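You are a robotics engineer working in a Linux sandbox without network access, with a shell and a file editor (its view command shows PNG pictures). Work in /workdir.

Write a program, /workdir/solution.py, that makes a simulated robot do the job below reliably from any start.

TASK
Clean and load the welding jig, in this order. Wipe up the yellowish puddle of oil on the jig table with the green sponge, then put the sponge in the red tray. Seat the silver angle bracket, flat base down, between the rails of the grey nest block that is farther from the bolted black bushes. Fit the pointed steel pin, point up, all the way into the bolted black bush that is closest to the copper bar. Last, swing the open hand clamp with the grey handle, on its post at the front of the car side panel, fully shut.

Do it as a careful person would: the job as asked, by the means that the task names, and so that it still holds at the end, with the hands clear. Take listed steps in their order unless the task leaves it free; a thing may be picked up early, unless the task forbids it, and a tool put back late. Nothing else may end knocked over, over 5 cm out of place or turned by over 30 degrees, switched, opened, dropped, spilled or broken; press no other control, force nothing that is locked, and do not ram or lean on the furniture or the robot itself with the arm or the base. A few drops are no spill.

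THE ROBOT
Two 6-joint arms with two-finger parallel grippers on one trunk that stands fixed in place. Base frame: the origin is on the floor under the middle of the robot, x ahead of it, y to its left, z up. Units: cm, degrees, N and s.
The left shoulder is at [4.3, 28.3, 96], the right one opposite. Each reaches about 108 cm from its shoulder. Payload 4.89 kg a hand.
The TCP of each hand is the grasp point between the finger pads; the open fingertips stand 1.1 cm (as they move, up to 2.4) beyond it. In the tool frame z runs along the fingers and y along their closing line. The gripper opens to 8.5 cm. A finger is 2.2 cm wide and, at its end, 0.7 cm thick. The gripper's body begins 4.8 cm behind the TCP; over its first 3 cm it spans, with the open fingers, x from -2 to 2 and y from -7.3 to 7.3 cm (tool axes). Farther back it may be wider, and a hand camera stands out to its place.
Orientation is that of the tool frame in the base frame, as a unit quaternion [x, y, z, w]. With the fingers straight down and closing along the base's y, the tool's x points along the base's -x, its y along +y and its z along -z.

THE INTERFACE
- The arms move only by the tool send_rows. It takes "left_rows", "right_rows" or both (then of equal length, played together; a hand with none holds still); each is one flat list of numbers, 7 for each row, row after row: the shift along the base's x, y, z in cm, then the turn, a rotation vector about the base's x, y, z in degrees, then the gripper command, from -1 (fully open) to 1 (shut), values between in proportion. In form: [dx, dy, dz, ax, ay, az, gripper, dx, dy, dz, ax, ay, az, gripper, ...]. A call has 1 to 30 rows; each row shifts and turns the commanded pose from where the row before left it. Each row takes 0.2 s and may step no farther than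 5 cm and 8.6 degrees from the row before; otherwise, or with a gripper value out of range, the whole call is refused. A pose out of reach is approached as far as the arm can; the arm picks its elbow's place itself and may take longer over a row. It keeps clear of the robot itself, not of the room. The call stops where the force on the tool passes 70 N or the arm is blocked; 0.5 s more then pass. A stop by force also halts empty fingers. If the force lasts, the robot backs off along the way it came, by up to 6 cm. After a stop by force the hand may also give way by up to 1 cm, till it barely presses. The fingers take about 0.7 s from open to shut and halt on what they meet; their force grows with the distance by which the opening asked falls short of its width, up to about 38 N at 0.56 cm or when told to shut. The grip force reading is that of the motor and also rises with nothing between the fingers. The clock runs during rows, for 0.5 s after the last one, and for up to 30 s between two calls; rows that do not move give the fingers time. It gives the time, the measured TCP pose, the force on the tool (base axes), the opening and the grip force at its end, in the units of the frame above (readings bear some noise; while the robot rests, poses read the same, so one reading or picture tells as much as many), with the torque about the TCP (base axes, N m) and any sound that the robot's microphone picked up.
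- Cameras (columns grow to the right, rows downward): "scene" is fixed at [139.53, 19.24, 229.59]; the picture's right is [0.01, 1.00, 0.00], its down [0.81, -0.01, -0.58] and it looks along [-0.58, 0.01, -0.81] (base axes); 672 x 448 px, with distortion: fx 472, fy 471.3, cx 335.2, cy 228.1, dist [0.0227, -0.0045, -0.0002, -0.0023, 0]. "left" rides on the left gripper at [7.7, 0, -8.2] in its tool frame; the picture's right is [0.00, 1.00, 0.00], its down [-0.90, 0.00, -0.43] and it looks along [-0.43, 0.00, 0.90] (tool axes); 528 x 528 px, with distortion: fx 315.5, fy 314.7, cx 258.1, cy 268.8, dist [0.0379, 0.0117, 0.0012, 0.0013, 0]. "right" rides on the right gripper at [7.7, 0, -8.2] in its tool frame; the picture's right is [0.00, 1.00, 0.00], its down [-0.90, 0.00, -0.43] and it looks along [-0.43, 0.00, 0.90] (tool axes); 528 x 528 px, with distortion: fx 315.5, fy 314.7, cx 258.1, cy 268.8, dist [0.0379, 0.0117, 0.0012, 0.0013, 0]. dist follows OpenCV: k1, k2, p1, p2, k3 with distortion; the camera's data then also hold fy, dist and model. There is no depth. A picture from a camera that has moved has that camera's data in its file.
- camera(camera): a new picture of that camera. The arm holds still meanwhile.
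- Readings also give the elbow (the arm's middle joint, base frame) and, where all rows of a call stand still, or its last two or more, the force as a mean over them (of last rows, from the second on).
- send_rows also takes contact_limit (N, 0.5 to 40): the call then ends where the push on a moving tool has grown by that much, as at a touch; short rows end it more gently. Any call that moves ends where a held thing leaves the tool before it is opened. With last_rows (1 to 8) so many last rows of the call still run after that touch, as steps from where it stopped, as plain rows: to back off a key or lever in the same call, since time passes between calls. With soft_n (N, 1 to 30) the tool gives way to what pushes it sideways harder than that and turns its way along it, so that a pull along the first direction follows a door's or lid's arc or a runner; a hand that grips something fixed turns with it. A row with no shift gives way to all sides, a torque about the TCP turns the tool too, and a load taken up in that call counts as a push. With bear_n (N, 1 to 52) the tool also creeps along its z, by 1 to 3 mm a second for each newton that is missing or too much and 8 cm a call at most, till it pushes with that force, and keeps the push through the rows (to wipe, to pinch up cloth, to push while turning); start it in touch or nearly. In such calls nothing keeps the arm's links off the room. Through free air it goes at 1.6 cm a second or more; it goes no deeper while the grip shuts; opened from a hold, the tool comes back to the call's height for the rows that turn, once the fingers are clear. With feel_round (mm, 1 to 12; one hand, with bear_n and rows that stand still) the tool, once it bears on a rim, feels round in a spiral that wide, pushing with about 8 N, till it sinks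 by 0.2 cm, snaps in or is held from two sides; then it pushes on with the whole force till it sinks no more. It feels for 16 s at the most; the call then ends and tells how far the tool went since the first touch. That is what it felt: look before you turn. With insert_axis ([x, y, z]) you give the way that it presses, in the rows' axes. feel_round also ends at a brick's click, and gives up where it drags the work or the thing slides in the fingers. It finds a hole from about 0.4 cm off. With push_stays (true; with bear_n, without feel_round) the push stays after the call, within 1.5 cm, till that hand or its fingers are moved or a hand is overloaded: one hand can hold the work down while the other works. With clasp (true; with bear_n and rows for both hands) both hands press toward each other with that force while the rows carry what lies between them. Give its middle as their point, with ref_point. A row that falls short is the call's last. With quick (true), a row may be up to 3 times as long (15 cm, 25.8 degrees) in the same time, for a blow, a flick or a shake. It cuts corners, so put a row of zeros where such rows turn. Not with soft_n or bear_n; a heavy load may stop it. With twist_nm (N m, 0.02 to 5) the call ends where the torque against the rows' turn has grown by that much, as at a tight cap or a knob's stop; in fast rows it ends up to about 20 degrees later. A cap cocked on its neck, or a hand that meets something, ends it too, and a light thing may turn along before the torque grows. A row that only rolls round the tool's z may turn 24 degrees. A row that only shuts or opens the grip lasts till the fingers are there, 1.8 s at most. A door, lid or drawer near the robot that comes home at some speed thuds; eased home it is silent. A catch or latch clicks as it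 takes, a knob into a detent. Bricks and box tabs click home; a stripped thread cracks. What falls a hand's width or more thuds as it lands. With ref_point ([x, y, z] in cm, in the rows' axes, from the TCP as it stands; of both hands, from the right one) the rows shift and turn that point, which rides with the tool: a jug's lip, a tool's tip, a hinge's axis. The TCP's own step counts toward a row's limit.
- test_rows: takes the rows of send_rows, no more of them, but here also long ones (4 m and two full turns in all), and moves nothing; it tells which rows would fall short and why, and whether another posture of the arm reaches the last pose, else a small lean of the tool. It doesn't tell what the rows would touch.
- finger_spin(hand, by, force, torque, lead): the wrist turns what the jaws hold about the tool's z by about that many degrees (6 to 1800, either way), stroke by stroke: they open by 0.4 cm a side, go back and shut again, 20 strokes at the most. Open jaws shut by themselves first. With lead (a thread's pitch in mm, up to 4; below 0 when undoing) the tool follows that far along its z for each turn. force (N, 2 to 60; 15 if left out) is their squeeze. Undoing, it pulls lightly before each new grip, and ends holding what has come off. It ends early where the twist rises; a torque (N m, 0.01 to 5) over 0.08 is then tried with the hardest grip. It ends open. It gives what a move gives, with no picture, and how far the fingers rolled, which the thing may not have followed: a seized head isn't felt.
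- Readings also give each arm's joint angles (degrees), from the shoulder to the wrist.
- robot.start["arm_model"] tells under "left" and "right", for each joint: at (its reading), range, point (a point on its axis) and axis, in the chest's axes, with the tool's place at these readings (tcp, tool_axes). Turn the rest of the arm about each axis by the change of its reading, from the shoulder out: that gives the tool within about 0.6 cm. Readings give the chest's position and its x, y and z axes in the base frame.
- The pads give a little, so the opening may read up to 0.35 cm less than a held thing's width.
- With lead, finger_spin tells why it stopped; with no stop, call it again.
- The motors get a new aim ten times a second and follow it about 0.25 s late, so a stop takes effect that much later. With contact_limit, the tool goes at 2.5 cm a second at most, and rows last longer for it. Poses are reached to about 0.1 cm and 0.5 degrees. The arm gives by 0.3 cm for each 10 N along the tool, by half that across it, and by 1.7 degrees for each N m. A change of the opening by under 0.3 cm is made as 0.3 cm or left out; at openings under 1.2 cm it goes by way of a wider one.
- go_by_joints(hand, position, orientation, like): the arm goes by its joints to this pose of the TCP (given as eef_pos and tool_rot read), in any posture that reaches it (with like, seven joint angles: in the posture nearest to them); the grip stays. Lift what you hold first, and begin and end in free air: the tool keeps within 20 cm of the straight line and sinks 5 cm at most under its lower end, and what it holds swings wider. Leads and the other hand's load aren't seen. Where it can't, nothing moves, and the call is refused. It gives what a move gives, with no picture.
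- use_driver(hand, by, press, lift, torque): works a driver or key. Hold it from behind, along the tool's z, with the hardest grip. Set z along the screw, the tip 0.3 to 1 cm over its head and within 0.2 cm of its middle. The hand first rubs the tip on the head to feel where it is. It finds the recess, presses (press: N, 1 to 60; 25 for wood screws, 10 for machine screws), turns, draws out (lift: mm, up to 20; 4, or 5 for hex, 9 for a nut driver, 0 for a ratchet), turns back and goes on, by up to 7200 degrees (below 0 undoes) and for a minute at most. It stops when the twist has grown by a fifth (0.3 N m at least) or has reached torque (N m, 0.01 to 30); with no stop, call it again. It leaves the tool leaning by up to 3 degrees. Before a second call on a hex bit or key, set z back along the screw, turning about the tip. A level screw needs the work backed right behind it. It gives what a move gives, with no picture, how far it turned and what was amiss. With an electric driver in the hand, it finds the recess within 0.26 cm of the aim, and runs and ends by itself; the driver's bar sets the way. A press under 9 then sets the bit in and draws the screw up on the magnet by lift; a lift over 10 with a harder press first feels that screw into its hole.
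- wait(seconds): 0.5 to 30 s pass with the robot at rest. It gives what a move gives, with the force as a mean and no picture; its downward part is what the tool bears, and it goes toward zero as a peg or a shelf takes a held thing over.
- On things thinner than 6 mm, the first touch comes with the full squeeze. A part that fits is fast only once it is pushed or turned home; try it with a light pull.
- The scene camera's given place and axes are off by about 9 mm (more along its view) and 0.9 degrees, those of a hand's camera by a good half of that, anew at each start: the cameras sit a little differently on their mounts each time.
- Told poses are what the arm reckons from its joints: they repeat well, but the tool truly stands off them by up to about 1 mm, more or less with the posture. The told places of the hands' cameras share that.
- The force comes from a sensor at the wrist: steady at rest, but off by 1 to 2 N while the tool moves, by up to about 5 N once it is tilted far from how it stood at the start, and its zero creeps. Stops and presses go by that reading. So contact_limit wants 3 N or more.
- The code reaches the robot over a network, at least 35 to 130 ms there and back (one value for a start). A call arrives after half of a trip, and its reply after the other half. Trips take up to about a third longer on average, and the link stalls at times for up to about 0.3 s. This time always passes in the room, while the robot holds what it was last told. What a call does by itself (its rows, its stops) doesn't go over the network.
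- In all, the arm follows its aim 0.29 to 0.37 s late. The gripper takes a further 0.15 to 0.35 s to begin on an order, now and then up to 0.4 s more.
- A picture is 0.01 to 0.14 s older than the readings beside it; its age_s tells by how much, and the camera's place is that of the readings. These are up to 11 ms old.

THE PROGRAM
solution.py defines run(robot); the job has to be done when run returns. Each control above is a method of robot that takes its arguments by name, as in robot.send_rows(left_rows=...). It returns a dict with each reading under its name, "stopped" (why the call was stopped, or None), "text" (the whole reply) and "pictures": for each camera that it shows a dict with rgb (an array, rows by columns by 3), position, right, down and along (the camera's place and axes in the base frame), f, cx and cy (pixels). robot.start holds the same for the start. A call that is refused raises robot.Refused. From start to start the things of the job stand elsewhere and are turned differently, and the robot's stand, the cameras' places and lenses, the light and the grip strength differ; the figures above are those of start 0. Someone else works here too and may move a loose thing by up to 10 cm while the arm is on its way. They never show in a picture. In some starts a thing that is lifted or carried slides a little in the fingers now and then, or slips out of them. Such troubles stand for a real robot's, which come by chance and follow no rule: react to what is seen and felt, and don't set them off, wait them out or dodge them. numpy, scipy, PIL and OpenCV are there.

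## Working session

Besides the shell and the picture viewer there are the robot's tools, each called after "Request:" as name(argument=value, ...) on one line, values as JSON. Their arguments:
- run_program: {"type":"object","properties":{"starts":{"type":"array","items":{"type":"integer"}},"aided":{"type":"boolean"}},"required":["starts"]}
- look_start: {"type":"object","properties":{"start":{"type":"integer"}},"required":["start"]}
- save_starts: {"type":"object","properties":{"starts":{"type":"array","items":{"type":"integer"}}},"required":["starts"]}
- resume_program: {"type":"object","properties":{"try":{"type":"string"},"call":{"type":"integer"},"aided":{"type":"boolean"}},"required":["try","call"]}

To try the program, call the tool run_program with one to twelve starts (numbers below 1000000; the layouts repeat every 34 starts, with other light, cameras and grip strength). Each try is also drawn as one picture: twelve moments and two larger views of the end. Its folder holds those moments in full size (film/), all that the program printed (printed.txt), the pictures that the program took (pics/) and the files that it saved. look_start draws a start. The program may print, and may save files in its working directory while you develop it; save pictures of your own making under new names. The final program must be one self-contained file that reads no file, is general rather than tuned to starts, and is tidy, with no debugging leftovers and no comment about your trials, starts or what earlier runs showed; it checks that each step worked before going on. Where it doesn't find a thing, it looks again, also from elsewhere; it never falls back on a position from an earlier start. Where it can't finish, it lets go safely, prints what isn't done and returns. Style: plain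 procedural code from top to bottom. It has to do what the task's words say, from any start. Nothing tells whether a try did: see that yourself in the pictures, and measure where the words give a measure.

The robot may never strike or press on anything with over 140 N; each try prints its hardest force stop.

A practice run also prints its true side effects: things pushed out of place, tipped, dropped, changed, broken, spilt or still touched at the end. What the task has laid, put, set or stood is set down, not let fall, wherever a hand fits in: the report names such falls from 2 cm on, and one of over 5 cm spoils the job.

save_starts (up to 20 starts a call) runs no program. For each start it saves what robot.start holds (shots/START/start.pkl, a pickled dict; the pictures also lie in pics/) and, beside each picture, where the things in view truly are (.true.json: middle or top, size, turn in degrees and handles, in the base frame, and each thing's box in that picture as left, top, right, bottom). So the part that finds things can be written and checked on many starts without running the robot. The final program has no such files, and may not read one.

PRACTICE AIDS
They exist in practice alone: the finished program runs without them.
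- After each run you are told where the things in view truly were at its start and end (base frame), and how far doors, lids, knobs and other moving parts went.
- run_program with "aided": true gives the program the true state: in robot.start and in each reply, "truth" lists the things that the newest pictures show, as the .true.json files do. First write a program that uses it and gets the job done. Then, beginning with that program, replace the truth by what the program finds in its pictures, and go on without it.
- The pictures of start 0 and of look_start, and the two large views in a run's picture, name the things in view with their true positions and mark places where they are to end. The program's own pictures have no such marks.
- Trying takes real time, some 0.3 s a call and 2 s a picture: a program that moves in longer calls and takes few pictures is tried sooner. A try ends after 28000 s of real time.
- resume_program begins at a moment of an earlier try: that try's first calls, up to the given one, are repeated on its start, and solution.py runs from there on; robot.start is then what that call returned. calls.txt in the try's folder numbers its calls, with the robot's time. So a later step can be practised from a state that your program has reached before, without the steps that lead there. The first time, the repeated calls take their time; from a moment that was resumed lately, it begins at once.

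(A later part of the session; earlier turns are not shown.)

```bash
cd /workdir && cat src/20_vision.py src/21_colour.py src/22_scan.py
```

```text
# ---------------------------------------------------------------- cameras

def make_view(name, picture):
    """A picture with its camera's data and the maps that the edge search needs."""
    left, _, right = np.linalg.svd(np.array([picture["right"], picture["down"], picture["along"]]).T)
    rgb = np.asarray(picture["rgb"], np.float32)
    smooth = cv2.GaussianBlur(np.sqrt(rgb + 12) * 24, (0, 0), 0.8)
    slopes = np.dstack([cv2.Sobel(smooth, cv2.CV_32F, 1, 0, ksize=1), cv2.Sobel(smooth, cv2.CV_32F, 0, 1, ksize=1)]) / 2
    return dict(name=name, rgb=rgb, slopes=slopes, told=(np.array(picture["position"], float), left @ right),
                focal=np.array([picture["f"], picture.get("fy", picture["f"])]),
                centre=np.array([picture["cx"], picture["cy"]]),
                dist=np.array(picture.get("dist", np.zeros(5)), float),
                clear=np.ones(rgb.shape[:2], np.uint8))


def camera_pose(view, mount=None):
    """The told pose of the camera, corrected by the measured error of its mount."""
    mount = state["mounts"][view["name"]] if mount is None else mount
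    return compose(view["told"], (mount[:3], turn(mount[3:])))


def project(view, points, mount=None):
    eye, axes = camera_pose(view, mount)
    local = (np.asarray(points) - eye) @ axes
    depth = np.maximum(local[..., 2], 0.1)
    x, y = np.clip(local[..., 0] / depth, -3, 3), np.clip(local[..., 1] / depth, -3, 3)
    k1, k2, p1, p2, k3 = view["dist"]
    r2 = np.minimum(x * x + y * y, 2.5)
    radial = 1 + r2 * (k1 + r2 * (k2 + r2 * k3))
    return np.stack([x * radial + 2 * p1 * x * y + p2 * (r2 + 2 * x * x),
                     y * radial + p1 * (r2 + 2 * y * y) + 2 * p2 * x * y], axis=-1) * view["focal"] + view["centre"]


def rays(view, pixels):
    eye, axes = camera_pose(view)
    ideal = (np.reshape(pixels, (-1, 1, 2)) - view["centre"]) / view["focal"]
    ideal = cv2.undistortPoints(ideal, np.eye(3), view["dist"]).reshape(-1, 2)
    along = np.c_[ideal, np.ones(len(ideal))] @ axes.T
    return eye, along / np.linalg.norm(along, axis=1, keepdims=True)


def on_level(view, pixels, height):
    eye, along = rays(view, pixels)
    return eye + along * (height - eye[2]) / np.minimum(along[:, 2:], -1e-3)


def sample(image, pixels):
    """Image values at an array (rows by columns by 2) of pixel places; zero outside."""
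    return cv2.remap(image, pixels.astype(np.float32), None, cv2.INTER_LINEAR)


def in_sight(view, points):
    pixels = project(view, np.atleast_2d(points))
    return sample(view["clear"], pixels[None])[0] > 0


def cover(view, corners, margin=5):
    """Mark the part of a picture that a convex solid hides."""
    outline = cv2.convexHull(project(view, corners).round().astype(np.int32))
    cv2.fillConvexPoly(view["clear"], outline, 0)
    cv2.polylines(view["clear"], [outline], True, 0, margin)


def cover_gripper(view, tool, opening):
    half, tip = opening / 2, fingertip_reach(opening)
    solids = [box((-2, 2), (-3.8, 3.8), (-7.5, -4.8))]
    for side in (-1, 1):
        solids.append(box((-1.1, 1.1), (side * half, side * (half + 0.75)), (tip - 3.8, tip)))
        solids.append(box((-1.4, 1.4), (side * (half + 0.3), side * (half + 1.5)), (tip - 5.5, tip - 2.2)))
        solids.append(np.vstack([box((-1.9, 1.9), (side * half, side * (half + 2.8)), (tip - 4.6, tip - 5.5)),
                                 box((-1.9, 1.9), (side * 0.9, side * 6.5), (-8.0,))]))
    for corners in solids:
        cover(view, corners @ tool[1].T + tool[0])
    view["clear"][:3] = view["clear"][-3:] = view["clear"][:, :3] = view["clear"][:, -3:] = 0


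# ---------------------------------------------------------------- fitting models to edges

def outline(model, pose, view, others=()):
    """Visible edge samples of a placed model: model points, pixels, image normals and weights."""
    eye = camera_pose(view)[0]
    index = visible_edges(model, (eye - pose[0]) @ pose[1])
    world = model["points"][index] @ pose[1].T + pose[0]
    keep = np.ones(len(index), bool) if view["clear"] is None or not len(index) else in_sight(view, world)
    for other, (place, axes) in others:
        keep &= ~hidden(other, (world - place) @ axes, (eye - place) @ axes)
    index, world = index[keep], world[keep]
    pixels = project(view, world)
    along = (project(view, world + 0.05 * model["tangents"][index] @ pose[1].T) - pixels) / 0.05
    scale = np.linalg.norm(along, axis=1) + 1e-9
    normals = np.c_[-along[:, 1], along[:, 0]] / scale[:, None]
    return model["points"][index], pixels, normals, scale * model["lengths"][index]


def edge_strength(view, pixels, normals):
    """Contrast across the normals, less the contrast along them, at pixels (samples by steps by 2)."""
    tangents = np.c_[normals[:, 1], -normals[:, 0]]
    slopes = sum(np.dstack([sample(view["slopes"][..., k:k + 3], pixels + shift * tangents[:, None]) for k in (0, 3)])
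                 for shift in (-1.3, 0, 1.3)) / 3
    across = slopes[..., :3] * normals[:, None, :1] + slopes[..., 3:] * normals[:, None, 1:]
    along = slopes[..., :3] * tangents[:, None, :1] + slopes[..., 3:] * tangents[:, None, 1:]
    return np.sqrt(np.mean(across ** 2, axis=2)), np.sqrt(np.mean(along ** 2, axis=2))


def match_edges(view, pixels, normals, reach):
    """Distance along each normal to the likeliest edge in the picture, and how clear that edge is (0 to 1)."""
    steps = np.arange(-reach - 1, reach + 1.01, 0.5)
    across, along = edge_strength(view, pixels[:, None] + steps[:, None] * normals[:, None], normals)
    clarity = np.clip((across - 1.5 * along - 0.5) / (across + 3), 0, 1)
    peaks = (across[:, 1:-1] >= across[:, :-2]) & (across[:, 1:-1] > across[:, 2:])
    merit = peaks * clarity[:, 1:-1] * np.exp(-0.5 * (steps[1:-1] / (0.7 * reach)) ** 2)
    rows, best = np.arange(len(pixels)), merit.argmax(axis=1) + 1
    before, peak, after = across[rows, best - 1], across[rows, best], across[rows, best + 1]
    fine = np.clip(0.5 * (after - before) / np.maximum(2 * peak - before - after, 1e-6), -0.5, 0.5)
    return steps[best] + 0.5 * fine, clarity[rows, best] * (merit.max(axis=1) > 0)


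def fit(model, pose, views, freedom, reaches=(6, 4, 3, 2, 2), others=()):
    """Refine a pose on the edges in the views; returns it with the share of its outline that was found.

    Each row of freedom is a way in which the pose may change (shift and turn, base axes).
    """
    freedom = np.array(freedom, float)
    score = 0.0
    for reach in reaches:
        slopes, gaps, weights, lengths = [], [], [], []
        for view in views:
            points, pixels, normals, length = outline(model, pose, view, others)
            if len(points) < 5:
                continue
            gap, clarity = match_edges(view, pixels, normals, reach)
            arms = points @ pose[1].T
            moves = [way[:3] + np.cross(np.radians(way[3:]), arms) for way in freedom]
            slopes.append(np.array([np.sum((project(view, pose[0] + arms + 0.01 * move) - pixels) * normals, axis=1)
                                    for move in moves]).T / 0.01)
            gaps.append(gap), weights.append(clarity), lengths.append(length)
        if not gaps:
            return pose, 0.0
        slopes, gaps, weights, lengths = map(np.concatenate, (slopes, gaps, weights, lengths))
        step = np.zeros(len(freedom))
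        for _ in range(6):
            trust = weights * lengths / (1 + ((gaps - slopes @ step) / (0.3 * reach)) ** 2)
            step = np.linalg.solve(slopes.T @ (slopes * trust[:, None]) + 2 * np.eye(len(step)),
                                   slopes.T @ (trust * gaps))
        change = step @ freedom
        pose = pose[0] + change[:3], turn(change[3:]) @ pose[1]
        found = np.minimum(2 * weights, 1) * np.exp(-0.5 * (gaps - slopes @ step) ** 2)
        score = found @ lengths / (lengths.sum() + 30)
    return pose, score


SLIDING = np.eye(6)[[0, 1]]
SHIFTING = np.eye(6)[[0, 1, 2]]
ON_TABLE = np.eye(6)[[0, 1, 5]]
LEVEL = np.eye(6)[[0, 1, 2, 5]]
ANY_WAY = np.eye(6)


# ---------------------------------------------------------------- colours

def tints(view):
    """Redness, blueness and brightness of each pixel, as logarithms relative to the pale background."""
    if "tints" not in view:
        levels = np.log(cv2.GaussianBlur(view["rgb"], (0, 0), 0.8) + 8)
        maps = np.dstack([levels[..., 0] - levels[..., 1], levels[..., 2] - levels[..., 1], levels[..., 1]])
        seen = maps[view["clear"] > 0]
        low, high = np.percentile(seen[:, 2], (45, 85))
        view["tints"] = maps - np.median(seen[(seen[:, 2] >= low) & (seen[:, 2] <= high)], axis=0)
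    return view["tints"]


def colour_mask(view, colour):
    red, blue, bright = np.moveaxis(tints(view), 2, 0)
    if colour == "green":
        mask = (red < -0.2) & (blue < -0.3) & (bright < -0.2)
    elif colour == "red":
        mask = (red > 0.95) & (blue > -0.75)
    elif colour == "copper":
        mask = (red > 0.33) & (red < 0.95) & (blue < -0.18) & (blue > -0.8) & (bright > -1.0)
    elif colour == "cyan":
        mask = (red < -0.42) & (blue > 0) & (bright > -0.45)
    else:
        mask = (bright < -1.0) & (np.abs(red) < 0.5) & (np.abs(blue) < 0.4)
    return (mask & (view["clear"] > 0)).astype(np.uint8)


def blobs(view, colour, least=20):
    """Patches of a colour, largest first, each with its border and whether it is wholly in sight."""
    borders, _ = cv2.findContours(cv2.morphologyEx(colour_mask(view, colour), cv2.MORPH_CLOSE, np.ones((3, 3))),
                                  cv2.RETR_EXTERNAL, cv2.CHAIN_APPROX_NONE)
    inner = cv2.erode(view["clear"], np.ones((5, 5)), borderValue=0)
    found = []
    for border in borders:
        moments, border = cv2.moments(border), border[:, 0]
        if moments["m00"] >= least:
            found.append(dict(area=moments["m00"], border=border.astype(float),
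                              middle=np.array([moments["m10"], moments["m01"]]) / moments["m00"],
                              whole=inner[border[:, 1], border[:, 0]].all()))
    return sorted(found, key=lambda blob: -blob["area"])


def meeting_point(sightings):
    """The point nearest to the rays of (view, pixel) pairs, and how far the worst ray misses it."""
    lines = [rays(view, pixel) for view, pixel in sightings]
    across = [np.eye(3) - np.outer(along, along) for _, along in lines]
    point = np.linalg.lstsq(sum(across), sum(m @ eye for m, (eye, _) in zip(across, lines)), rcond=None)[0]
    return point, max(np.linalg.norm(m @ (point - eye)) for m, (eye, _) in zip(across, lines))


def spot_in_space(views, colour, area):
    """Where two cameras agree on a patch of this colour and of about this area (cm2)."""
    best, place = 3.0, None
    for first, second in itertools.combinations(views, 2):
        for a, b in itertools.product(blobs(first, colour)[:6], blobs(second, colour)[:6]):
            sightings = [(first, a["middle"]), (second, b["middle"])]
            point, miss = meeting_point(sightings)
            offsets = [point - view["told"][0] for view in (first, second)]
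            sizes = [blob["area"] * (np.linalg.norm(offset) / view["focal"][0]) ** 2
                     for view, blob, offset in zip((first, second), (a, b), offsets)]
            cost = (0.5 * miss + np.abs(np.log(np.array(sizes) / area)).sum() + 10 / (1 + angle_between(*offsets))
                    + 0.7 * (not a["whole"]) + 0.7 * (not b["whole"]))
            if cost < best and offsets[0][2] < 0 and offsets[1][2] < 0 and np.linalg.norm(point[:2]) < 130:
                best, place = cost, point
    return place


def lay_patch(view, blob, height):
    """Centre, heading, length and width of the rectangle around a patch that lies at this height."""
    centre, (a, b), angle = cv2.minAreaRect(on_level(view, blob["border"], height)[:, :2].astype(np.float32))
    return at_height(centre, height), angle + 90 * (b > a), max(a, b), min(a, b)


# ---------------------------------------------------------------- searching for a model

def edge_maps(view, slack):
    """For 8 edge directions: how well an edge within slack pixels of each pixel fits that direction."""
    if ("edges", slack) not in view:
        maps = []
        for angle in np.arange(8) * np.pi / 8:
            along_x, along_y = view["slopes"][..., :3], view["slopes"][..., 3:]
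            across = np.sqrt(np.mean((along_x * np.cos(angle) + along_y * np.sin(angle)) ** 2, axis=2))
            along = np.sqrt(np.mean((along_y * np.cos(angle) - along_x * np.sin(angle)) ** 2, axis=2))
            clarity = cv2.blur(np.clip((across - 1.2 * along - 0.8) / (across + 2), 0, 1).astype(np.float32), (3, 3))
            maps.append(cv2.dilate(clarity, cv2.getStructuringElement(cv2.MORPH_ELLIPSE, (2 * slack + 1,) * 2)))
        maps = np.array(maps)
        view["edges", slack] = np.where(view["clear"] > 0, maps - 0.7 * maps.mean(axis=0), 0).astype(np.float32)
    return view["edges", slack]


def scan(model, pose, views, shifts, step):
    """How well the model's outline lies on edges for each of the shifts (a grid of this step) from pose."""
    total = np.zeros(len(shifts), np.float32)
    for view in views:
        points, _, normals, lengths = outline(model, pose, dict(view, clear=None))
        if len(points) < 5:
            continue
        chosen = np.searchsorted(np.cumsum(lengths), (np.arange(70) + 0.5) / 70 * lengths.sum())
        world = points[chosen] @ pose[1].T + pose[0]
        pixels = project(view, world)
        rates = np.stack([project(view, world + axis) - project(view, world - axis) for axis in np.eye(3)], axis=1) / 2
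        slack = int(np.clip(0.6 * step * view["focal"][0] / np.linalg.norm(pose[0] - view["told"][0]), 1, 6))
        maps = edge_maps(view, slack)
        bins = np.round(np.arctan2(normals[chosen, 1], normals[chosen, 0]) * 8 / np.pi).astype(int) % 8
        places = (pixels[:, None] + shifts @ rates + 0.5).astype(np.int32)
        total += maps[bins[:, None], np.clip(places[..., 1], 0, maps.shape[1] - 1),
                      np.clip(places[..., 0], 0, maps.shape[2] - 1)].mean(axis=0)
    return total / len(views)


def grid(step, *halves):
    return np.array(list(itertools.product(*[np.arange(-int(half / step), int(half / step) + 1) * step
                                             for half in halves])), float)


def search(model, guesses, views, shifts, step, freedom, keep=6, allowed=lambda pose: True):
    """Scan round each guessed pose and refine the best hits; returns (pose, score) pairs, best first."""
    hits = []
    for guess in guesses:
        scores = scan(model, guess, views, shifts, step)
        hits.append((scores.max(), shifted(guess, shifts[scores.argmax()])))
    hits = [pose for _, pose in sorted(hits, key=lambda hit: -hit[0]) if allowed(pose)][:keep]
    results = [fit(model, pose, views, freedom) for pose in hits]
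    return sorted([result for result in results if allowed(result[0])], key=lambda result: -result[1])
```

```bash
cd /workdir && cat src/30_arm.py src/40_survey.py src/50_find.py
```

```text
# ---------------------------------------------------------------- the arms' reach

def read_arm(start, hand):
    """The six moving joints of an arm in the base frame, from the robot's own model."""
    model = start["arm_model"][hand]
    chest, axes = np.array(start["chest position"]), np.array(start["chest axes"])
    moving = [k for k, (low, high) in enumerate(model["range"]) if high > low]
    return dict(moving=moving, at=np.array(model["at"])[moving], limits=np.array(model["range"])[moving],
                points=np.array(model["point"])[moving] @ axes + chest,
                axes=np.array([unit(model["axis"][k]) for k in moving]) @ axes,
                tool=(np.array(model["tcp"]) @ axes + chest,
                      Rotation.from_matrix((np.array(model["tool_axes"]) @ axes).T).as_matrix()))


def arm_chain(hand, joints):
    """Tool pose, joint places and joint axes at these joint angles."""
    arm = state["arms"][hand]
    moved, points, axes = (np.zeros(3), np.eye(3)), [], []
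    for point, axis, change in zip(arm["points"], arm["axes"], joints - arm["at"]):
        points.append(moved[0] + moved[1] @ point)
        axes.append(moved[1] @ axis)
        rotation = turn(axis * change)
        moved = compose(moved, (point - rotation @ point, rotation))
    return compose(moved, arm["tool"]), np.array(points), np.array(axes)


def solve_arm(hand, pose, joints):
    """Joint angles near the given ones that reach pose, with the joints' places; None if there are none."""
    for _ in range(15):
        tool, points, axes = arm_chain(hand, joints)
        error = np.r_[pose[0] - tool[0], 20 * cv2.Rodrigues(pose[1] @ tool[1].T)[0].ravel()]
        if np.linalg.norm(error) < 0.1:
            return joints, points
        rates = np.c_[np.cross(axes, tool[0] - points), 20 * axes]
        step = np.degrees(np.linalg.solve(rates @ rates.T + 0.5 * np.eye(6), rates @ error))
        joints = joints + step * min(1, 20 / np.abs(step).max())
    return None


def joint_ease(hand, joints):
    """Degrees to the nearest joint limit, to the stretched elbow or to the straight wrist."""
    limits = state["arms"][hand]["limits"]
    return min((joints - limits[:, 0]).min(), (limits[:, 1] - joints).min(), joints[2] - 12,
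               abs(wrap(joints[4], 180)) - 10)


def gap_to(obstacles, points):
    """Distance (a lower bound) from each point to the nearest of the placed models."""
    gaps = np.full(len(points), 99.0)
    for model, (place, axes) in obstacles:
        local = (points - place) @ axes
        for faces in model["hulls"]:
            gaps = np.minimum(gaps, (local @ faces[:, :3].T + faces[:, 3]).max(axis=1))
    return gaps


def room_gap(pose, joint_places):
    """Least distance from the arm's links and the hand to the table, the posts and the car panel."""
    wrist, camera = pose[0] - 12 * pose[1][:, 2], pose[0] + pose[1] @ CAMERA_ON_TOOL
    forearm = np.linspace(joint_places[2], joint_places[3], 5)
    points = np.vstack([forearm, joint_places[4:], joint_places[5] - 10 * pose[1][:, 2], wrist, camera])
    radii = np.r_[np.full(len(points) - 2, 6.0), 4.5, 2.5]
    return min((points[:, 2] - state["table"] - radii).min(), (gap_to(state["room"], points) - radii).min())


def between(start, goal, step=4.0, other_way=False):
    """Poses along the straight line to goal, with the tool's lean and its spin blended separately."""
    leans, spins = [], []
    for _, axes in (start, goal):
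        lean = swing(-Z, axes[:, 2])
        leans.append(turn_vector(lean))
        spins.append(heading((lean.T @ axes @ FINGERS_DOWN)[:, 0]))
    spin = wrap(spins[1] - spins[0])
    spin -= 360 * np.sign(spin) * other_way
    count = int(max(np.linalg.norm(goal[0] - start[0]) / step,
                    (abs(spin) + np.linalg.norm(leans[1] - leans[0])) / 7.5)) + 1
    return [(start[0] + (goal[0] - start[0]) * share,
             turn(leans[0] + (leans[1] - leans[0]) * share) @ turn((spins[0] + spin * share) * Z) @ FINGERS_DOWN)
            for share in np.arange(1, count + 1) / count]


def follow(hand, poses, joints):
    """The arm's least ease along these poses (below zero: it cannot go there) and its last joint angles."""
    ease = 99.0
    for pose in poses:
        solved = solve_arm(hand, pose, joints)
        if solved is None:
            return -99.0, joints
        joints = solved[0]
        here = min(joint_ease(hand, joints), 8 * room_gap(pose, solved[1]))
        ease = min(ease, here)
        if here < -5:
            break
    return ease, joints


def plan(hand, stops, step=4.0):
    """A path from where the hand is through the stops, with its ease at and after the first stop."""
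    pose, joints, path, least = state["aims"][hand], joint_angles(hand), [], 99.0
    for number, stop in enumerate(stops):
        for other_way in (False, True):
            leg = between(pose, stop, step, other_way)
            ease, reached = follow(hand, leg, joints)
            if ease > -5 or angle_between(pose[1][:, 0], stop[1][:, 0]) < 5:
                break
        if number == 0 and ease > -5:
            ease = follow(hand, [stop], reached)[0]
        pose, joints, path, least = stop, reached, path + leg, min(least, ease)
        if least < 0:
            break
    return path, least


def rows_along(hand, path):
    rows = []
    for before, after in zip([state["aims"][hand]] + path, path):
        rows += [*(after[0] - before[0]), *turn_vector(after[1] @ before[1].T), state["grips"][hand]]
    return {hand + "_rows": [float(value) for value in rows]}


def robot_allows(hand, path):
    """Ask the robot whether the arm keeps clear of its own body along a path."""
    picks = np.unique(np.linspace(0, len(path) - 1, 30).round().astype(int))
    try:
        return "fall short" not in state["robot"].test_rows(**rows_along(hand, [path[k] for k in picks]))["text"]
    except state["robot"].Refused:
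        return False


def easiest(hand, options, enough=15):
    """Of several lists of stops, in order of liking, the first that is easy for the arm, else the easiest."""
    harder = []
    for stops in options:
        path, ease = plan(hand, stops, 8.0)
        if ease >= enough and robot_allows(hand, path):
            return stops
        if 0 < ease < enough:
            harder.append((ease, stops, path))
    for _, stops, path in sorted(harder, key=lambda option: -option[0]):
        if robot_allows(hand, path):
            return stops
    return None


# ---------------------------------------------------------------- moving

def note(reply):
    state["readings"].update(reply)
    state["heard"] += [line for line in reply["text"].splitlines() if line.startswith("heard")]
    return reply


def tool_pose(hand):
    readings = state["readings"]
    return np.array(readings[hand + "_eef_pos"]), Rotation.from_quat(readings[hand + "_tool_rot"]).as_matrix()


def held_pose(hand):
    return compose(tool_pose(hand), state["grasp"])


def joint_angles(hand):
    return np.array(state["readings"][hand + "_joint angles"])[state["arms"][hand]["moving"]]


def opening(hand):
    return state["readings"][hand + "_gripper_width"]


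def tool_force(hand):
    return np.array(state["readings"][hand + "_contact_force"])


def send(hand, path, **options):
    """Play a list of poses; returns why the hand stopped on the way, or None."""
    for first in range(0, len(path), 30):
        part, start = path[first:first + 30], state["aims"][hand]
        reply = note(state["robot"].send_rows(**rows_along(hand, part), **options))
        stopped = reply["stopped"] or ("out of reach" if "out of reach" in reply["text"] else None)
        measured, state["aims"][hand] = tool_pose(hand), part[-1]
        if stopped and "row's line" in stopped and np.allclose(start[1], part[-1][1], atol=1e-3):
            line = unit(part[-1][0] - start[0])
            state["aims"][hand] = shifted(start, line * (line @ (measured[0] - start[0])))
        elif stopped or "bear_n" in options or "soft_n" in options:
            state["aims"][hand] = measured
        if stopped and "left the tool" in stopped:
            raise Mishap("the held thing slipped out")
        if stopped:
            return stopped
    return None


def move(hand, goal, step=3.0, **options):
    """A short straight move; returns why the hand stopped on the way, or None."""
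    return send(hand, between(state["aims"][hand], goal, step), **options)


def travel(hand, *stops, step=4.0):
    """A free move through the stops, which has to be within reach and has to arrive."""
    path, ease = plan(hand, stops, step)
    if ease < -5:
        raise Trouble("a place is out of the arm's reach")
    stopped = send(hand, path)
    if stopped:
        raise Trouble(f"the {hand} hand did not arrive: {stopped}")


def set_opening(hand, width):
    state["grips"][hand] = float(np.clip(1 - 2 * width / FULL_OPENING, -1, 1))
    send(hand, [state["aims"][hand]])


def view_of(name, picture):
    view = make_view(name, picture)
    if name in state["arms"]:
        cover_gripper(view, tool_pose(name), opening(name))
        if state["held"] == "sponge":
            cover(view, placed(SPONGE["corners"], held_pose(name)), 25)
    return view


def look(name):
    """A new picture, with the parts that the gripper hides marked."""
    return view_of(name, state["robot"].camera(camera=name)["pictures"][name])


def looking_pose(target, axes, distance, ahead=-12.0):
    """Tool pose that shows target from this distance, ahead degrees below the middle of the picture."""
    angle = np.radians(CAMERA_TILT + ahead)
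    return target - axes @ (CAMERA_ON_TOOL + distance * np.array([-np.sin(angle), 0, np.cos(angle)])), axes


def outward(hand, point):
    """Heading from the arm's foot to a point."""
    return heading(point - state["arms"][hand]["points"][0])


def rise(hand, height):
    here = state["aims"][hand]
    if here[0][2] < height - 0.1:
        move(hand, (at_height(here[0], height), here[1]))


def look_at(hand, target, distance, yaw, lean=0, ahead=-12.0):
    """Take a picture of target from the reachable pose that is nearest to this yaw and lean."""
    rise(hand, state["table"] + CRUISING_HEIGHT - 2)
    options = []
    for more, twist in sorted(itertools.product((0, 15, 30, 45), (0, 25, -25, 50, -50)), key=lambda o: o[0] + abs(o[1])):
        pose = looking_pose(target, tool_turn(yaw + twist, lean + more, outward(hand, target)), distance, ahead)
        options.append([(at_height(pose[0], max(pose[0][2], state["table"] + CRUISING_HEIGHT)), pose[1])])
    stops = easiest(hand, options, 8)
    if stops is None:
        raise Trouble("no reachable place to look from")
    travel(hand, *stops)
    return look(hand)


# ---------------------------------------------------------------- the survey

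def first_look(start):
    """Rough places of the sponge and the tray, from the pictures of all cameras."""
    views = [view_of(name, picture) for name, picture in start["pictures"].items()]
    for hand, twist in ((None, 0), ("right", 0), ("left", 0), ("right", 45), ("left", -45), ("right", -90), ("left", 90)):
        if hand:
            place, axes = state["aims"][hand]
            travel(hand, (place + Z * (twist == 0), turn(twist * Z) @ axes))
            views += [look(hand)] + [look("scene")] * (twist == 0)
        sponge, tray = spot_in_space(views, "green", 62), spot_in_space(views, "red", 210)
        if sponge is not None and tray is not None and abs(sponge[2] - tray[2]) < 10:
            return sponge, tray
    raise Trouble("the sponge and the tray are not in sight")


def overview(hand, ends, back):
    """Pictures from high above the front strip of the table, between two of its places."""
    return [look_at(hand, at_height(place + 12 * direction(back), state["table"]), 46, back, 0, -10) for place in ends]


def blue_dots(view):
    """Pixels of the small blue dots, to a fraction of a pixel."""
    dots = []
    redness = tints(view)[..., 0]
    for blob in blobs(view, "cyan", 3):
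        if blob["whole"] and blob["area"] < 900:
            patch = cv2.circle(np.zeros(redness.shape, np.uint8), blob["middle"].round().astype(int).tolist(),
                               int(np.sqrt(blob["area"]) + 3), 1, -1) > 0
            depth = np.clip((np.percentile(redness[patch], 70) - redness[patch]) / np.ptp(redness[patch]) - 0.25, 0, 0.4)
            dots.append(np.average(np.argwhere(patch), axis=0, weights=depth + 1e-9)[::-1])
    return dots


def find_nests(views):
    """Both nest blocks, by the blue dots in their pockets."""
    points = []
    for first, second in itertools.combinations(views, 2):
        for a, b in itertools.product(blue_dots(first), blue_dots(second)):
            point, miss = meeting_point([(first, a), (second, b)])
            if miss < 1.0 and abs(point[2] - state["table"] - NEST_HEIGHT) < 8 \
                    and all(np.linalg.norm(point - other) > 8 for other in points):
                points.append(point)
    return points


def calibrate(hand, views, dots):
    """Find the error of the hand camera's mount, and the dots' true places, from many views of the dots."""
    sightings = [(view, k, pixel) for view in views for pixel in blue_dots(view) for k, dot in enumerate(dots)
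                 if np.linalg.norm(on_level(view, pixel, dot[2])[0] - dot) < 4]

    def misfit(values):
        places = values[6:].reshape(-1, 3)
        errors = [(project(view, places[k], values[:6]) - pixel) * np.linalg.norm(places[k] - view["told"][0])
                  / view["focal"][0] / 0.04 for view, k, pixel in sightings]
        return np.r_[np.ravel(errors), values[:6] / 0.5, (places[0, 2] - places[1, 2]) / 0.05]

    result = least_squares(misfit, np.r_[state["mounts"][hand], np.ravel(dots)], loss="soft_l1", f_scale=2)
    state["mounts"][hand] = result.x[:6]
    dots = result.x[6:].reshape(-1, 3)
    state["table"] = dots[:, 2].mean() - NEST_HEIGHT - 0.05
    return dots, len(sightings), np.median(np.abs(result.fun)) * 0.04


def away_from_robot(a, b):
    """Heading, square to the line through two places, that leads away from the robot."""
    square = np.cross(b - a, Z)
    return heading(square * np.sign(square @ a))


def fit_nest(dot, views):
    near = [view for view in views if in_sight(view, dot)[0]]
    guesses = [(dot - 0.05 * Z, turn(yaw * Z)) for yaw in range(0, 180, 6)]
    return search(NEST, guesses, near, grid(0.4, 0, 0, 0), 0.4, ON_TABLE, keep=3)[0]


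def find_copper(views):
    for view in views:
        for blob in blobs(view, "copper", 200):
            centre, yaw, length, width = lay_patch(view, blob, state["table"] + 2.5)
            if blob["whole"] and 12 < length < 20 and 3.5 < width < 9:
                return fit(COPPER, (at_height(centre, state["table"]), turn(yaw * Z)), [view], ON_TABLE, (9, 6, 3))[0]
    return None


def find_bushes(views, middle):
    """The black bushes that are bolted to the table, found among the dark patches."""
    places, bushes = [], []
    for view in views:
        dark = cv2.distanceTransform(cv2.morphologyEx(colour_mask(view, "black"), cv2.MORPH_CLOSE, np.ones((3, 3))),
                                     cv2.DIST_L2, 5)
        for pixel in np.argwhere((dark > 5) & (dark == cv2.dilate(dark, np.ones((15, 15))))):
            place = on_level(view, pixel[::-1], state["table"] + 2)[0]
            distance = np.linalg.norm(place - view["told"][0])
            if distance < 75 and -35 < (place - middle) @ direction(state["back"]) < 12 \
                    and 1.3 < dark[tuple(pixel)] * distance / view["focal"][0] < 3.0 \
                    and all(np.linalg.norm(place - other) > 2.5 for other in places):
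                places.append(place)
    for place in places:
        near = sorted([view for view in views if in_sight(view, place)[0]],
                      key=lambda view: np.linalg.norm(place - view["told"][0]))[:3]
        guesses = [(at_height(place, state["table"]), turn(yaw * Z)) for yaw in range(0, 180, 15)]
        pose, score = search(BUSH, guesses, near, grid(0.25, 2, 2, 0), 0.25, ON_TABLE, keep=3)[0]
        trace("bush", pose[0], score) if score > 0.3 else 0
        if score > 0.45 and all(np.linalg.norm(pose[0] - other[0]) > 3 for other in bushes):
            bushes.append(pose)
    return bushes


def survey(start):
    """Find the fixed parts of the jig and calibrate the camera of the hand that works on the table."""
    sponge, tray = first_look(start)
    state["table"] = sponge[2] - 2
    hand = min(state["arms"], key=lambda name: np.linalg.norm(state["arms"][name]["points"][0] - sponge))
    back, along = away_from_robot(sponge, tray), unit(flat(sponge - tray))
    views = overview(hand, [(sponge + tray) / 2, sponge + 8 * along], back)
    dots = find_nests(views)
    for place in (sponge - 10 * along, sponge + 22 * along, tray):
        if len(dots) < 2:
            views += overview(hand, [place], back)
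            dots = find_nests(views)
    if len(dots) != 2:
        raise Trouble("the two nest blocks were not found")

    state["table"] = np.mean(dots, axis=0)[2] - NEST_HEIGHT
    back = away_from_robot(*dots)
    dots.sort(key=lambda dot: np.linalg.norm(dot - state["arms"][hand]["points"][0]))
    state["room"] = [(BACK_OF_JIG, (at_height(dots[0], state["table"]), turn((back - 90) * Z)))]
    close = [look_at(hand, dots[k], distance, back + twist, lean, ahead) for k, distance, twist, lean, ahead in (
        (1, 24, 0, 25, -20), (1, 23, -80, 0, -10), (0, 24, -150, 20, 0), (0, 22, 0, 35, -5), (0, 24, 60, 0, -22))]
    dots, count, error = calibrate(hand, views + close, dots)
    trace("calibration", state["mounts"][hand], dots.ravel(), count, error)
    if count < 6 or error > 0.1:
        raise Trouble("the hand camera could not be calibrated")
    state["back"] = away_from_robot(*dots)
    nests = [fit_nest(dot, close)[0] for dot in dots]

    views += close
    middle, along = dots.mean(axis=0), unit(dots[1] - dots[0])
    for place in (middle, dots[1] + 16 * along, dots[0] - 16 * along, dots[1] + 30 * along):
        views.append(look_at(hand, at_height(place, state["table"]), 36, state["back"], 10))
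        copper, bushes = find_copper(views), find_bushes(views, middle)
        if copper is not None and len(bushes) >= 2:
            break
    if copper is None or not bushes:
        raise Trouble("the copper bar or the bushes were not found")
    bushes.sort(key=lambda bush: np.linalg.norm(bush[0] - copper[0]))
    nests.sort(key=lambda nest: -min(np.linalg.norm(nest[0] - bush[0]) for bush in bushes))
    state["fixed"] = [(COPPER, copper)] + [(NEST, nest) for nest in nests] + [(BUSH, bush) for bush in bushes]
    state["strip"] = [at_height(middle - 20 * direction(state["back"]) + shift * along, state["table"])
                      for shift in (-32, 0, 28)]
    state["front"] = at_height(middle + 11 * direction(state["back"]), state["table"] + 46)
    state["things"] = {"sponge": (sponge, np.eye(3)), "tray": (tray, np.eye(3))}
    for name in MODELS:
        pose = recognise(name, views[:2])
        if pose is not None:
            state["things"][name] = pose
    return hand, nests[0], bushes[0], views[:2]


# ---------------------------------------------------------------- finding the loose things

def neighbours(*but):
    """The placed models of all that is known to be on the table, but for the named things."""
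    return state["fixed"] + [(MODELS[name], pose) for name, pose in state["things"].items() if name not in but]


def middle_of(model, pose):
    return pose[0] + pose[1] @ (model["corners"].min(axis=0) + model["corners"].max(axis=0)) / 2


def resting(model, axes, place, level):
    """The pose in which a model, turned like this, lies on a level with its middle over place."""
    origin = place - middle_of(model, (np.zeros(3), axes))
    return at_height(origin, level - (model["corners"] @ axes[2]).min()), axes


def ways_to_lie(name, fallen):
    """The turns in which the bracket or the pin can rest on the table."""
    if name == "pin":
        return [turn(yaw * Z) @ turn(97 * Y) for yaw in range(0, 360, 10)] if fallen else [np.eye(3)]
    tips = (-90, 146) if fallen else (0,)
    return [turn(yaw * Z) @ turn(tip * X) for tip in tips for yaw in range(0, 360, 10)]


def free_standing(model, pose):
    """Whether a pose keeps the model out of the fixed parts."""
    inside = (model["corners"] + middle_of(model, (np.zeros(3), np.eye(3)))) / 2
    return gap_to(state["fixed"], inside @ pose[1].T + pose[0]).min() > 0


def recognise_by_colour(name, views):
    colour, top, least, most = {"sponge": ("green", 2.5, 25, 110), "tray": ("red", 3.0, 70, 330)}[name]
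    model, results = MODELS[name], []
    for view in views:
        for blob in blobs(view, colour, 300)[:2]:
            centre, yaw, length, width = lay_patch(view, blob, state["table"] + top)
            if least < length * width < most:
                guesses = [(at_height(centre, state["table"]), turn((yaw + twist) * Z))
                           for twist in ((0,) if blob["whole"] else range(-90, 90, 10))]
                reach = 1.5 if blob["whole"] else 7
                results += search(model, guesses, [view], grid(0.5, reach, reach, 0), 0.5, ON_TABLE, keep=3)[:1]
    return max(results, key=lambda result: result[1], default=(None, 0))


def recognise_by_shape(name, views, fallen, around):
    model, results = MODELS[name], []
    tiles = grid(10, 10, 10, 0) + around if around is not None else \
        grid(10, 60, 20, 0) @ turn((state["back"] - 90) * Z).T + state["strip"][1] + 3 * direction(state["back"])
    guesses = [[] for _ in views]
    for tile in tiles:
        probes = grid(4, 4, 4, 0) + at_height(tile, state["table"] + 2)
        merits = [in_sight(view, probes).sum() - np.linalg.norm(tile - view["told"][0]) / 30 for view in views]
        if max(merits) > 0:
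            guesses[np.argmax(merits)] += [resting(model, axes, tile, state["table"]) for axes in ways_to_lie(name, fallen)]
    for view, poses in zip(views, guesses):
        for pose, _ in search(model, poses, [view], grid(0.4, 6, 6, 0), 0.4, ON_TABLE, 8, lambda pose: free_standing(model, pose))[:3]:
            if looks_right(name, pose, view):
                results.append(fit(model, pose, views, ON_TABLE, (3, 2)))
    return max(results, key=lambda result: result[1], default=(None, 0))


def looks_right(name, pose, view):
    """The pin is dark steel all over; the bracket is bright."""
    inside = np.linspace(Z * 3.3, Z * 6, 8) if name == "pin" else grid(1, 3, 2, 0) + 0.25 * Z
    points = inside @ pose[1].T + pose[0]
    red, blue, bright = np.median(sample(tints(view), project(view, points)[None])[0], axis=0)
    return abs(red) < 0.3 and abs(blue) < 0.2 and (-1.3 < bright < -0.15 if name == "pin" else bright > -0.9)


def recognise(name, views, around=None, fallen=False):
    """The pose of a loose thing in these views (near a place, or anywhere on the table), or None."""
    if name in ("sponge", "tray"):
        pose, score = recognise_by_colour(name, views)
    else:
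        pose, score = recognise_by_shape(name, views, fallen, around)
    trace("recognise", name, fallen, None if pose is None else pose[0], round(score, 2))
    return pose if score > GOOD_FIT[name] else None


GOOD_FIT = {"sponge": 0.3, "tray": 0.2, "bracket": 0.38, "pin": 0.42}


def locate(hand, name):
    """Where a loose thing is now: look where it was last seen, then all over the table."""
    model, back = MODELS[name], state["back"]
    distance, lean, ahead = {"tray": (36, 10, -24), "pin": (24, 20, -12)}.get(name, (27, 0, -14))
    for attempt in range(3):
        guess = state["things"].get(name) if attempt == 0 else None
        if guess is None:
            views = [look_at(hand, place + 3 * direction(back), 44, back + 20 * (attempt == 2), 0, -20)
                     for place in state["strip"]]
            guess = recognise(name, views) or recognise(name, views, fallen=True)
            if guess is None:
                continue
        views = [look_at(hand, middle_of(model, guess), distance, back + 35 * attempt, lean, ahead)]
        pose, score = fit(model, guess, views, ON_TABLE)
        trace("locate", name, pose[0], round(score, 2))
        if name in ("sponge", "tray") or score < GOOD_FIT[name] + 0.1 or not looks_right(name, pose, views[0]):
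            pose = recognise(name, views, guess[0]) or recognise(name, views, guess[0], fallen=True)
        if pose is not None:
            state["things"][name] = pose
            return pose
    raise Trouble(f"the {name} was not found")


def confirm(hand, name, freedom):
    """Look from where the hand is whether a thing lies as last seen; returns its exact pose."""
    before = state["things"][name]
    pose, score = fit(MODELS[name], before, [look(hand)], freedom, (9, 6, 4, 3, 2, 2))
    trace("still", name, pose[0] - before[0], round(score, 2))
    if score < GOOD_FIT[name] or np.linalg.norm(pose[0] - before[0]) > 0.8:
        raise Mishap(f"the {name} has been moved")
    state["things"][name] = pose
    return pose
```

```bash
cd /workdir && cat src/60_handle.py src/70_wipe.py
```

```text
# ---------------------------------------------------------------- picking up and carrying

def hand_points(width):
    """Points on the outside of the fingers, the gripper's body and the camera, in the tool's frame."""
    tip, outer = fingertip_reach(width), width / 2 + 0.75
    return np.vstack([box((-1.1, 0, 1.1), (-outer, -width / 2, width / 2, outer), (tip, tip - 1.2, tip - 2.4)),
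                      box((-1.5, 1.5), (-outer - 0.8, outer + 0.8), (tip - 2.4, tip - 3.6)),
                      box((-2, 2), (-outer - 2.2, outer + 2.2), (tip - 4.8,)),
                      box((-3, 0, 3), (-7.3, -3.5, 0, 3.5, 7.3), (-6.5,)),
                      box((-2, 2), (-2.5, 2.5), (-2, 1.5)) + CAMERA_ON_TOOL])


def thickness(name, grip):
    """How much of a thing is between the pads; a grip is the tool's pose in the thing's own frame."""
    if name == "bracket":
        return 8.0 if abs(grip[1][0, 1]) > 0.7 else 0.25
    return {"sponge": 6.6, "pin": 1.8}[name]


def roomy_opening(name, grip):
    return min(thickness(name, grip) + 1.9, FULL_OPENING)


def room_for_hand(name, pose, grip):
    """Whether the open hand can come down round a thing at this pose, and go up from it."""
    points = placed(hand_points(roomy_opening(name, grip)), compose(pose, grip))
    points = np.vstack([points + lift * Z for lift in (0, 1.5, 3)])
    return min(gap_to(neighbours(name), points).min(), points[:, 2].min() - state["table"]) > 0.12


def carrying_path(name, grasp, start, goal, other_way):
    """Tool poses that bring a held thing from just over start to just over goal, clear of all below."""
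    tools = [compose(pose, invert(grasp)) for pose in (start, goal)]
    tools = tools[:1] + between(*tools, 2.0, other_way)
    load = np.vstack([placed(MODELS[name]["points"][::7], grasp), hand_points(thickness(name, invert(grasp)))])
    points = np.vstack([placed(load, tool) for tool in tools])
    floor = np.full(len(points), state["table"])
    for model, pose in neighbours(name):
        heights = placed(model["corners"], pose)[:, 2]
        near = gap_to([(model, pose)], np.c_[points[:, :2], np.full(len(points), heights.min() + 0.2)]) < 2.5
        floor[near] = np.maximum(floor[near], heights.max())
    lifts = (floor + 1.2 - points[:, 2]).reshape(len(tools), -1).max(axis=1)
    heights = np.array([tool[0][2] for tool in tools]) + np.maximum(lifts, 0)
    steps_apart = np.abs(np.subtract.outer(*[np.arange(len(tools))] * 2))
    heights = (heights - 0.8 * np.maximum(steps_apart - 1, 0)).max(axis=1)
    return [(at_height(tool[0], height), tool[1]) for tool, height in zip(tools, heights)]


def ways_to_take(name, pose, grips):
    """For each grip that leaves room for the hand: the tool's poses over the thing and on it."""
    return [[shifted(compose(pose, grip), 5 * Z), compose(pose, grip)] for grip in grips if room_for_hand(name, pose, grip)]


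def ways_to_bring(hand, name, pose, grips, goals):
    """The tool's poses for each way of taking a thing and bringing it to one of the goals."""
    takes = [take for take in ways_to_take(name, pose, grips) if plan(hand, take, 8.0)[1] > 0]
    goals = sorted(goals, key=lambda goal: np.linalg.norm(turn_vector(goal[1] @ pose[1].T)))
    for other_way, take, goal in itertools.product((False, True), takes, goals):
        grip = compose(invert(pose), take[1])
        if room_for_hand(name, goal, grip):
            yield take + carrying_path(name, invert(grip), pose, goal, other_way) + [compose(goal, grip)]


def lower_to_touch(hand, goal, force, step=0.3):
    """Go down to goal unless something is touched first; returns whether it was."""
    return move(hand, goal, step, contact_limit=force) is not None


def check_hold(hand):
    """The fingers have to stand at the width of the thing and press on it."""
    least, most, force = {"sponge": (1.5, 6.5, 2.5), "bracket": (0.08, 8.3, 8), "pin": (0.6, 2.8, 8)}[state["held"]]
    if not (least < opening(hand) < most and state["readings"][hand + "_grasp_force"] > force):
        raise Mishap(f"the {state['held']} is not in the fingers")


def pick_up(hand, name, stops):
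    """Bring the open fingers round a thing, watching that it stays where it was seen, and shut them."""
    hover, grip = stops[0], compose(invert(state["things"][name]), stops[1])
    freedom = SLIDING if name == "pin" and state["things"][name][1][2, 2] > 0.99 else ON_TABLE
    travel(hand, (at_height(hover[0], max(hover[0][2], state["table"] + CRUISING_HEIGHT - 2)), hover[1]))
    set_opening(hand, roomy_opening(name, grip))
    goal = compose(confirm(hand, name, freedom), grip)
    travel(hand, shifted(goal, 3.5 * Z))
    if lower_to_touch(hand, goal, 5, 0.5) and tool_pose(hand)[0][2] > goal[0][2] + 0.3:
        raise Mishap(f"the fingers met something on their way to the {name}")
    goal = compose(confirm(hand, name, freedom), grip)
    if np.linalg.norm(flat(goal[0] - tool_pose(hand)[0])) > 0.15:
        move(hand, goal)
    for width in {"sponge": (4.2,), "bracket": (0,), "pin": (2.3, 0)}[name]:
        set_opening(hand, width)
    if name != "sponge":
        pose, score = search(MODELS[name], [state["things"][name]], [look(hand)], grid(0.1, 0.5, 0.5, 0), 0.1, freedom)[0]
        trace("gripped", pose[0] - state["things"][name][0], score)
        state["things"][name] = pose
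    state.update(held=name, grasp=compose(invert(tool_pose(hand)), state["things"][name]))
    check_hold(hand)


def carry(hand, goal, short=0.0):
    """Lift the held thing and bring it over goal, or to this distance short of it."""
    start = compose(state["aims"][hand], state["grasp"])
    paths = [carrying_path(state["held"], state["grasp"], start, goal, other_way) for other_way in (False, True)]
    path = max(paths, key=lambda path: min(plan(hand, path)[1], 5))
    travel(hand, path[0], step=2.0)
    travel(hand, *[pose for pose in path[1:] if np.linalg.norm(flat(pose[0] - path[-1][0])) >= short])


def let_go(hand, width=None):
    """Open the fingers a little, and take the hand straight up and clear."""
    if state["held"]:
        state["things"][state["held"]] = held_pose(hand)
        width = width or roomy_opening(state["held"], invert(state["grasp"]))
        state["held"] = None
        set_opening(hand, width)
    rise(hand, state["table"] + CRUISING_HEIGHT)


def set_down(hand):
    """Lower the held thing till it rests on something, and let go."""
    gap = placed(MODELS[state["held"]]["corners"], held_pose(hand))[:, 2].min() - state["table"]
    lower_to_touch(hand, shifted(state["aims"][hand], -(gap + 0.3) * Z), 3.5)
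    let_go(hand)


def start_anew(hand):
    """After a mishap: take the hand clear, and expect a lost thing on the table below it."""
    lost = state["held"]
    let_go(hand)
    if lost:
        model, before = MODELS[lost], state["things"][lost]
        level = swing(before[1][:, 2], Z) @ before[1]
        state["things"][lost] = resting(model, level, middle_of(model, before), state["table"])


def watch_grasp(hand, view):
    """See whether the held part has slid between the pads, and note how it is held now."""
    check_hold(hand)
    tool, model, before = tool_pose(hand), MODELS[state["held"]], held_pose(hand)
    between_pads = [np.r_[tool[1][:, 0], 0, 0, 0], np.r_[tool[1][:, 2], 0, 0, 0], np.r_[0, 0, 0, tool[1][:, 1]]]
    unmoved = fit(model, before, [view], np.zeros((1, 6)), (2,))[1]
    guesses = [compose(compose(tool, (Z, turn(angle * Y))), shifted(state["grasp"], -Z)) for angle in range(-36, 37, 4)]
    found = search(model, guesses, [view], grid(0.15, 1.8, 0, 1.8) @ tool[1].T, 0.15, between_pads, 4)
    found += [fit(model, before, [view], between_pads, reaches) for reaches in ((2, 2, 2), (6, 4, 3, 2, 2))]
    pose, score = max(found, key=lambda result: result[1])
    trace("in hand", state["held"], unmoved, score, (pose[0] - before[0]) @ tool[1], turn_vector(pose[1] @ before[1].T) @ tool[1])
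    if score > max(unmoved + 0.1, 0.3):
        state["grasp"] = compose(invert(tool), pose)


def line_up(hand, wanted):
    """Bring the held thing to a pose, and correct the small error with which the arm settles there."""
    move(hand, compose(wanted, invert(state["grasp"])), 1.0)
    for count in range(12):
        miss = flat(wanted[0] - held_pose(hand)[0])
        if np.linalg.norm(miss) < 0.03 + 0.005 * count:
            break
        move(hand, shifted(state["aims"][hand], 0.7 * miss))
    trace("lined up", count, miss)


def spiral(step):
    """Sideways nudges that try the middle twice and then ever wider rings round it."""
    rings = [ring * step * direction(angle + 45 * ring) for ring in (1, 2) for angle in range(0, 360, 90 // ring)]
    return [np.zeros(3)] * 2 + rings


# ---------------------------------------------------------------- step 1: the oil and the sponge

def above_surroundings(values, seen):
    """A map less its median over the 15 cm round each place."""
    filled = np.where(seen, values - np.median(values[seen]), 0)
    coarse = np.clip(filled[::5, ::5] * 250 + 128, 0, 255).astype(np.uint8)
    surroundings = (cv2.medianBlur(coarse, 15).astype(np.float32) - 128) / 250
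    return cv2.GaussianBlur(filled - cv2.resize(surroundings, filled.shape[::-1]), (0, 0), 1.0)


def oil_in(view, centre, reach):
    """Patches within reach of centre that are yellower and darker than the table, as places 0.2 cm apart."""
    steps = np.arange(-reach, reach, 0.2)
    places = np.dstack([*np.meshgrid(centre[0] + steps, centre[1] + steps), np.full((len(steps),) * 2, state["table"])])
    pixels = project(view, places)
    red, blue, bright = np.moveaxis(tints(view), 2, 0)
    coloured = (np.abs(red) > 0.2) | (blue < -0.5) | (bright < -0.6)
    usable = view["clear"] * (cv2.dilate(coloured.astype(np.uint8), np.ones((7, 7))) == 0)
    seen = sample(usable.astype(np.float32), pixels) > 0.99
    if seen.mean() < 0.02:
        return []
    yellower = above_surroundings(sample(red / 2 - blue, pixels), seen)
    darker = above_surroundings(sample(-blue - bright, pixels), seen)
    oily = np.minimum(yellower, darker / 1.3)
    count, labels, stats, _ = cv2.connectedComponentsWithStats((seen & (oily > 0.06)).astype(np.uint8))
    return [places[labels == k] for k in range(1, count)
            if stats[k, cv2.CC_STAT_AREA] >= 5 and np.percentile(oily[labels == k], 75) > 0.085]


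def find_puddle(hand, views):
    """The largest oily patch in the front strip of the table."""
    for attempt in range(3):
        patches = [patch for view in views for patch in oil_in(view, state["strip"][1], 55)
                   if 100 < len(patch) < 3500 and np.ptp(patch, axis=0).max() < 18
                   and abs((patch.mean(axis=0) - state["strip"][1]) @ direction(state["back"])) < 16]
        trace("patches", [(patch.mean(axis=0)[:2].round(1).tolist(), round(len(patch) * 0.04)) for patch in patches])
        if patches:
            return max(patches, key=len)
        views = [look_at(hand, place, 40, state["back"] + 30 * attempt, 15 * attempt, -15) for place in state["strip"]]
    raise Trouble("the puddle of oil was not found")


def take_sponge(hand):
    """Pick the sponge up by its long sides, unless the hand has it."""
    if not state["held"]:
        pose = locate(hand, "sponge")
        yaws = sorted((0, 180), key=lambda yaw: abs(wrap(heading(pose[1][:, 0]) + yaw - outward(hand, pose[0]) + 20)))
        stops = easiest(hand, ways_to_take("sponge", pose, [(3.3 * Z, tool_turn(yaw)) for yaw in yaws]))
        if stops is None:
            raise Trouble("there is no room to take the sponge")
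        pick_up(hand, "sponge", stops)


def plan_stroke(hand, oil):
    """The straight stroke that passes over the most oil and keeps clear of everything else."""
    others, grasp, options = neighbours("sponge"), state["grasp"], []
    rim = SPONGE["corners"][SPONGE["corners"][:, 2] == 0][::2] + 0.5 * Z
    rim = np.vstack([rim, grid(1.5, 4.5, 3, 0) + 0.5 * Z, box((-1.1, 1.1), (-3.6, 3.6), (1.5,))])
    now = heading(compose(state["aims"][hand], grasp)[1][:, 0])
    for twist, sideways, run_up in itertools.product(range(-90, 90, 15), (True, False), (4.5, 2.5, 1.0)):
        axes = turn((now + twist) * Z)
        way, across = (axes[:, 1], axes[:, 0]) if sideways else (axes[:, 0], axes[:, 1])
        half = 3.6 if sideways else 2.2
        low, high = (oil @ across).min(), (oil @ across).max()
        lanes = np.array([(low + high) / 2]) + (np.array([0, -1.5, 1.5]) if high - low < 2 * half else
                                                np.array([-1, 1]) * ((high - low) / 2 - half + 0.5))
        for lane in lanes:
            covered = np.abs(oil @ across - lane) <= half
            if not covered.any():
                continue
            ends = [at_height(lane * across + end * way, state["table"])
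                    for end in ((oil[covered] @ way).min() - run_up, (oil[covered] @ way).max() + run_up)]
            swept = (np.linspace(*ends, 8)[:, None] + rim @ axes.T).reshape(-1, 3)
            if gap_to(others, swept).min() > 1.2:
                cost = -covered.mean() - 0.03 * run_up + abs(twist) / 900 + 0.02 * abs(lane - (low + high) / 2)
                options.append((cost, [compose((end, axes), invert(grasp)) for end in ends]))
    options = [[shifted(a, 6 * Z), a, b, shifted(b, 6 * Z)] for _, (a, b) in sorted(options, key=lambda o: o[0])[:25]]
    return easiest(hand, options)


def wipe_once(hand, stops):
    """Press the sponge down at one end of the stroke and rub it to the other end and back."""
    _, start, end, _ = stops
    travel(hand, (at_height(start[0], state["table"] + CRUISING_HEIGHT), start[1]), shifted(start, 1.5 * Z), step=3.0)
    lower_to_touch(hand, shifted(start, -1.0 * Z), 4, 0.4)
    for goal in (end, start):
        here = state["aims"][hand]
        send(hand, between(here, (at_height(goal[0], here[0][2]), goal[1]), 1.0), bear_n=7)
    move(hand, shifted(state["aims"][hand], 3 * Z), 1.0)


def wipe_oil(hand, puddle):
    """Wipe until no oil is seen."""
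    centre, strokes = puddle.mean(axis=0), 0
    for _ in range(2 * ATTEMPTS):
        try:
            take_sponge(hand)
            view = look_at(hand, centre, 26, heading(-state["aims"][hand][1][:, 0]), 0, -25)
            check_hold(hand)
            patches = [patch for patch in oil_in(view, centre, 14)
                       if np.linalg.norm(patch[:, None] - puddle[::5], axis=2).min() < 6]
            trace("oil", [round(len(patch) * 0.04, 1) for patch in patches], in_sight(view, puddle).mean())
            if strokes and not patches:
                return
            stops = plan_stroke(hand, np.vstack(patches) if patches else puddle)
            if stops is None:
                raise Trouble("there is no room to wipe")
            wipe_once(hand, stops)
            strokes += 1
        except Mishap:
            start_anew(hand)
    raise Trouble("some oil is left")


def sponge_in_tray(hand):
    view = look_at(hand, state["things"]["tray"][0], 32, state["back"], 0, -14)
    tray = recognise("tray", [view])
    green = [lay_patch(view, blob, state["table"] + 3.2) for blob in blobs(view, "green", 300)[:1]]
    if tray is None or not green:
        return False
    centre, yaw, length, width = green[0]
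    state["things"].update(tray=tray, sponge=(at_height(centre, state["table"] + TRAY_FLOOR), turn(yaw * Z)))
    corners = (box((-length / 2, length / 2), (-width / 2, width / 2), (0,)) @ turn(yaw * Z).T + centre - tray[0]) @ tray[1]
    trace("sponge in tray", np.abs(corners).max(axis=0))
    return np.all(np.abs(corners[:, :2]) < (10, 5))


def lay_in_tray(hand):
    """Bring the held sponge over the tray, and set it down there if the tray has stayed in its place."""
    tray = locate(hand, "tray")
    goals = [compose(compose(tray, (TRAY_FLOOR * Z, turn(yaw * Z))), invert(state["grasp"])) for yaw in (0, 180)]
    goals.sort(key=lambda goal: angle_between(goal[1][:, 0], state["aims"][hand][1][:, 0]))
    stops = easiest(hand, [[shifted(goal, 9 * Z), goal] for goal in goals])
    if stops is None:
        raise Trouble("the tray is out of reach")
    travel(hand, stops[0], shifted(stops[1], 4 * Z), step=3.0)
    pose, score = fit(TRAY, tray, [look(hand)], ON_TABLE, (9, 6, 4, 3))
    trace("tray before", pose[0] - tray[0], score)
    if score > GOOD_FIT["tray"] and np.linalg.norm(pose[0] - tray[0]) < 0.8:
        lower_to_touch(hand, shifted(stops[1], -0.8 * Z), 3.5, 0.4)
        trace("sponge down", tool_pose(hand)[0] - stops[1][0])
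        let_go(hand, 7.0)


def stow_sponge(hand):
    for _ in range(ATTEMPTS):
        try:
            take_sponge(hand)
            lay_in_tray(hand)
        except Mishap:
            start_anew(hand)
        if not state["held"] and sponge_in_tray(hand):
            return
    raise Trouble("the sponge is not in the tray")
```

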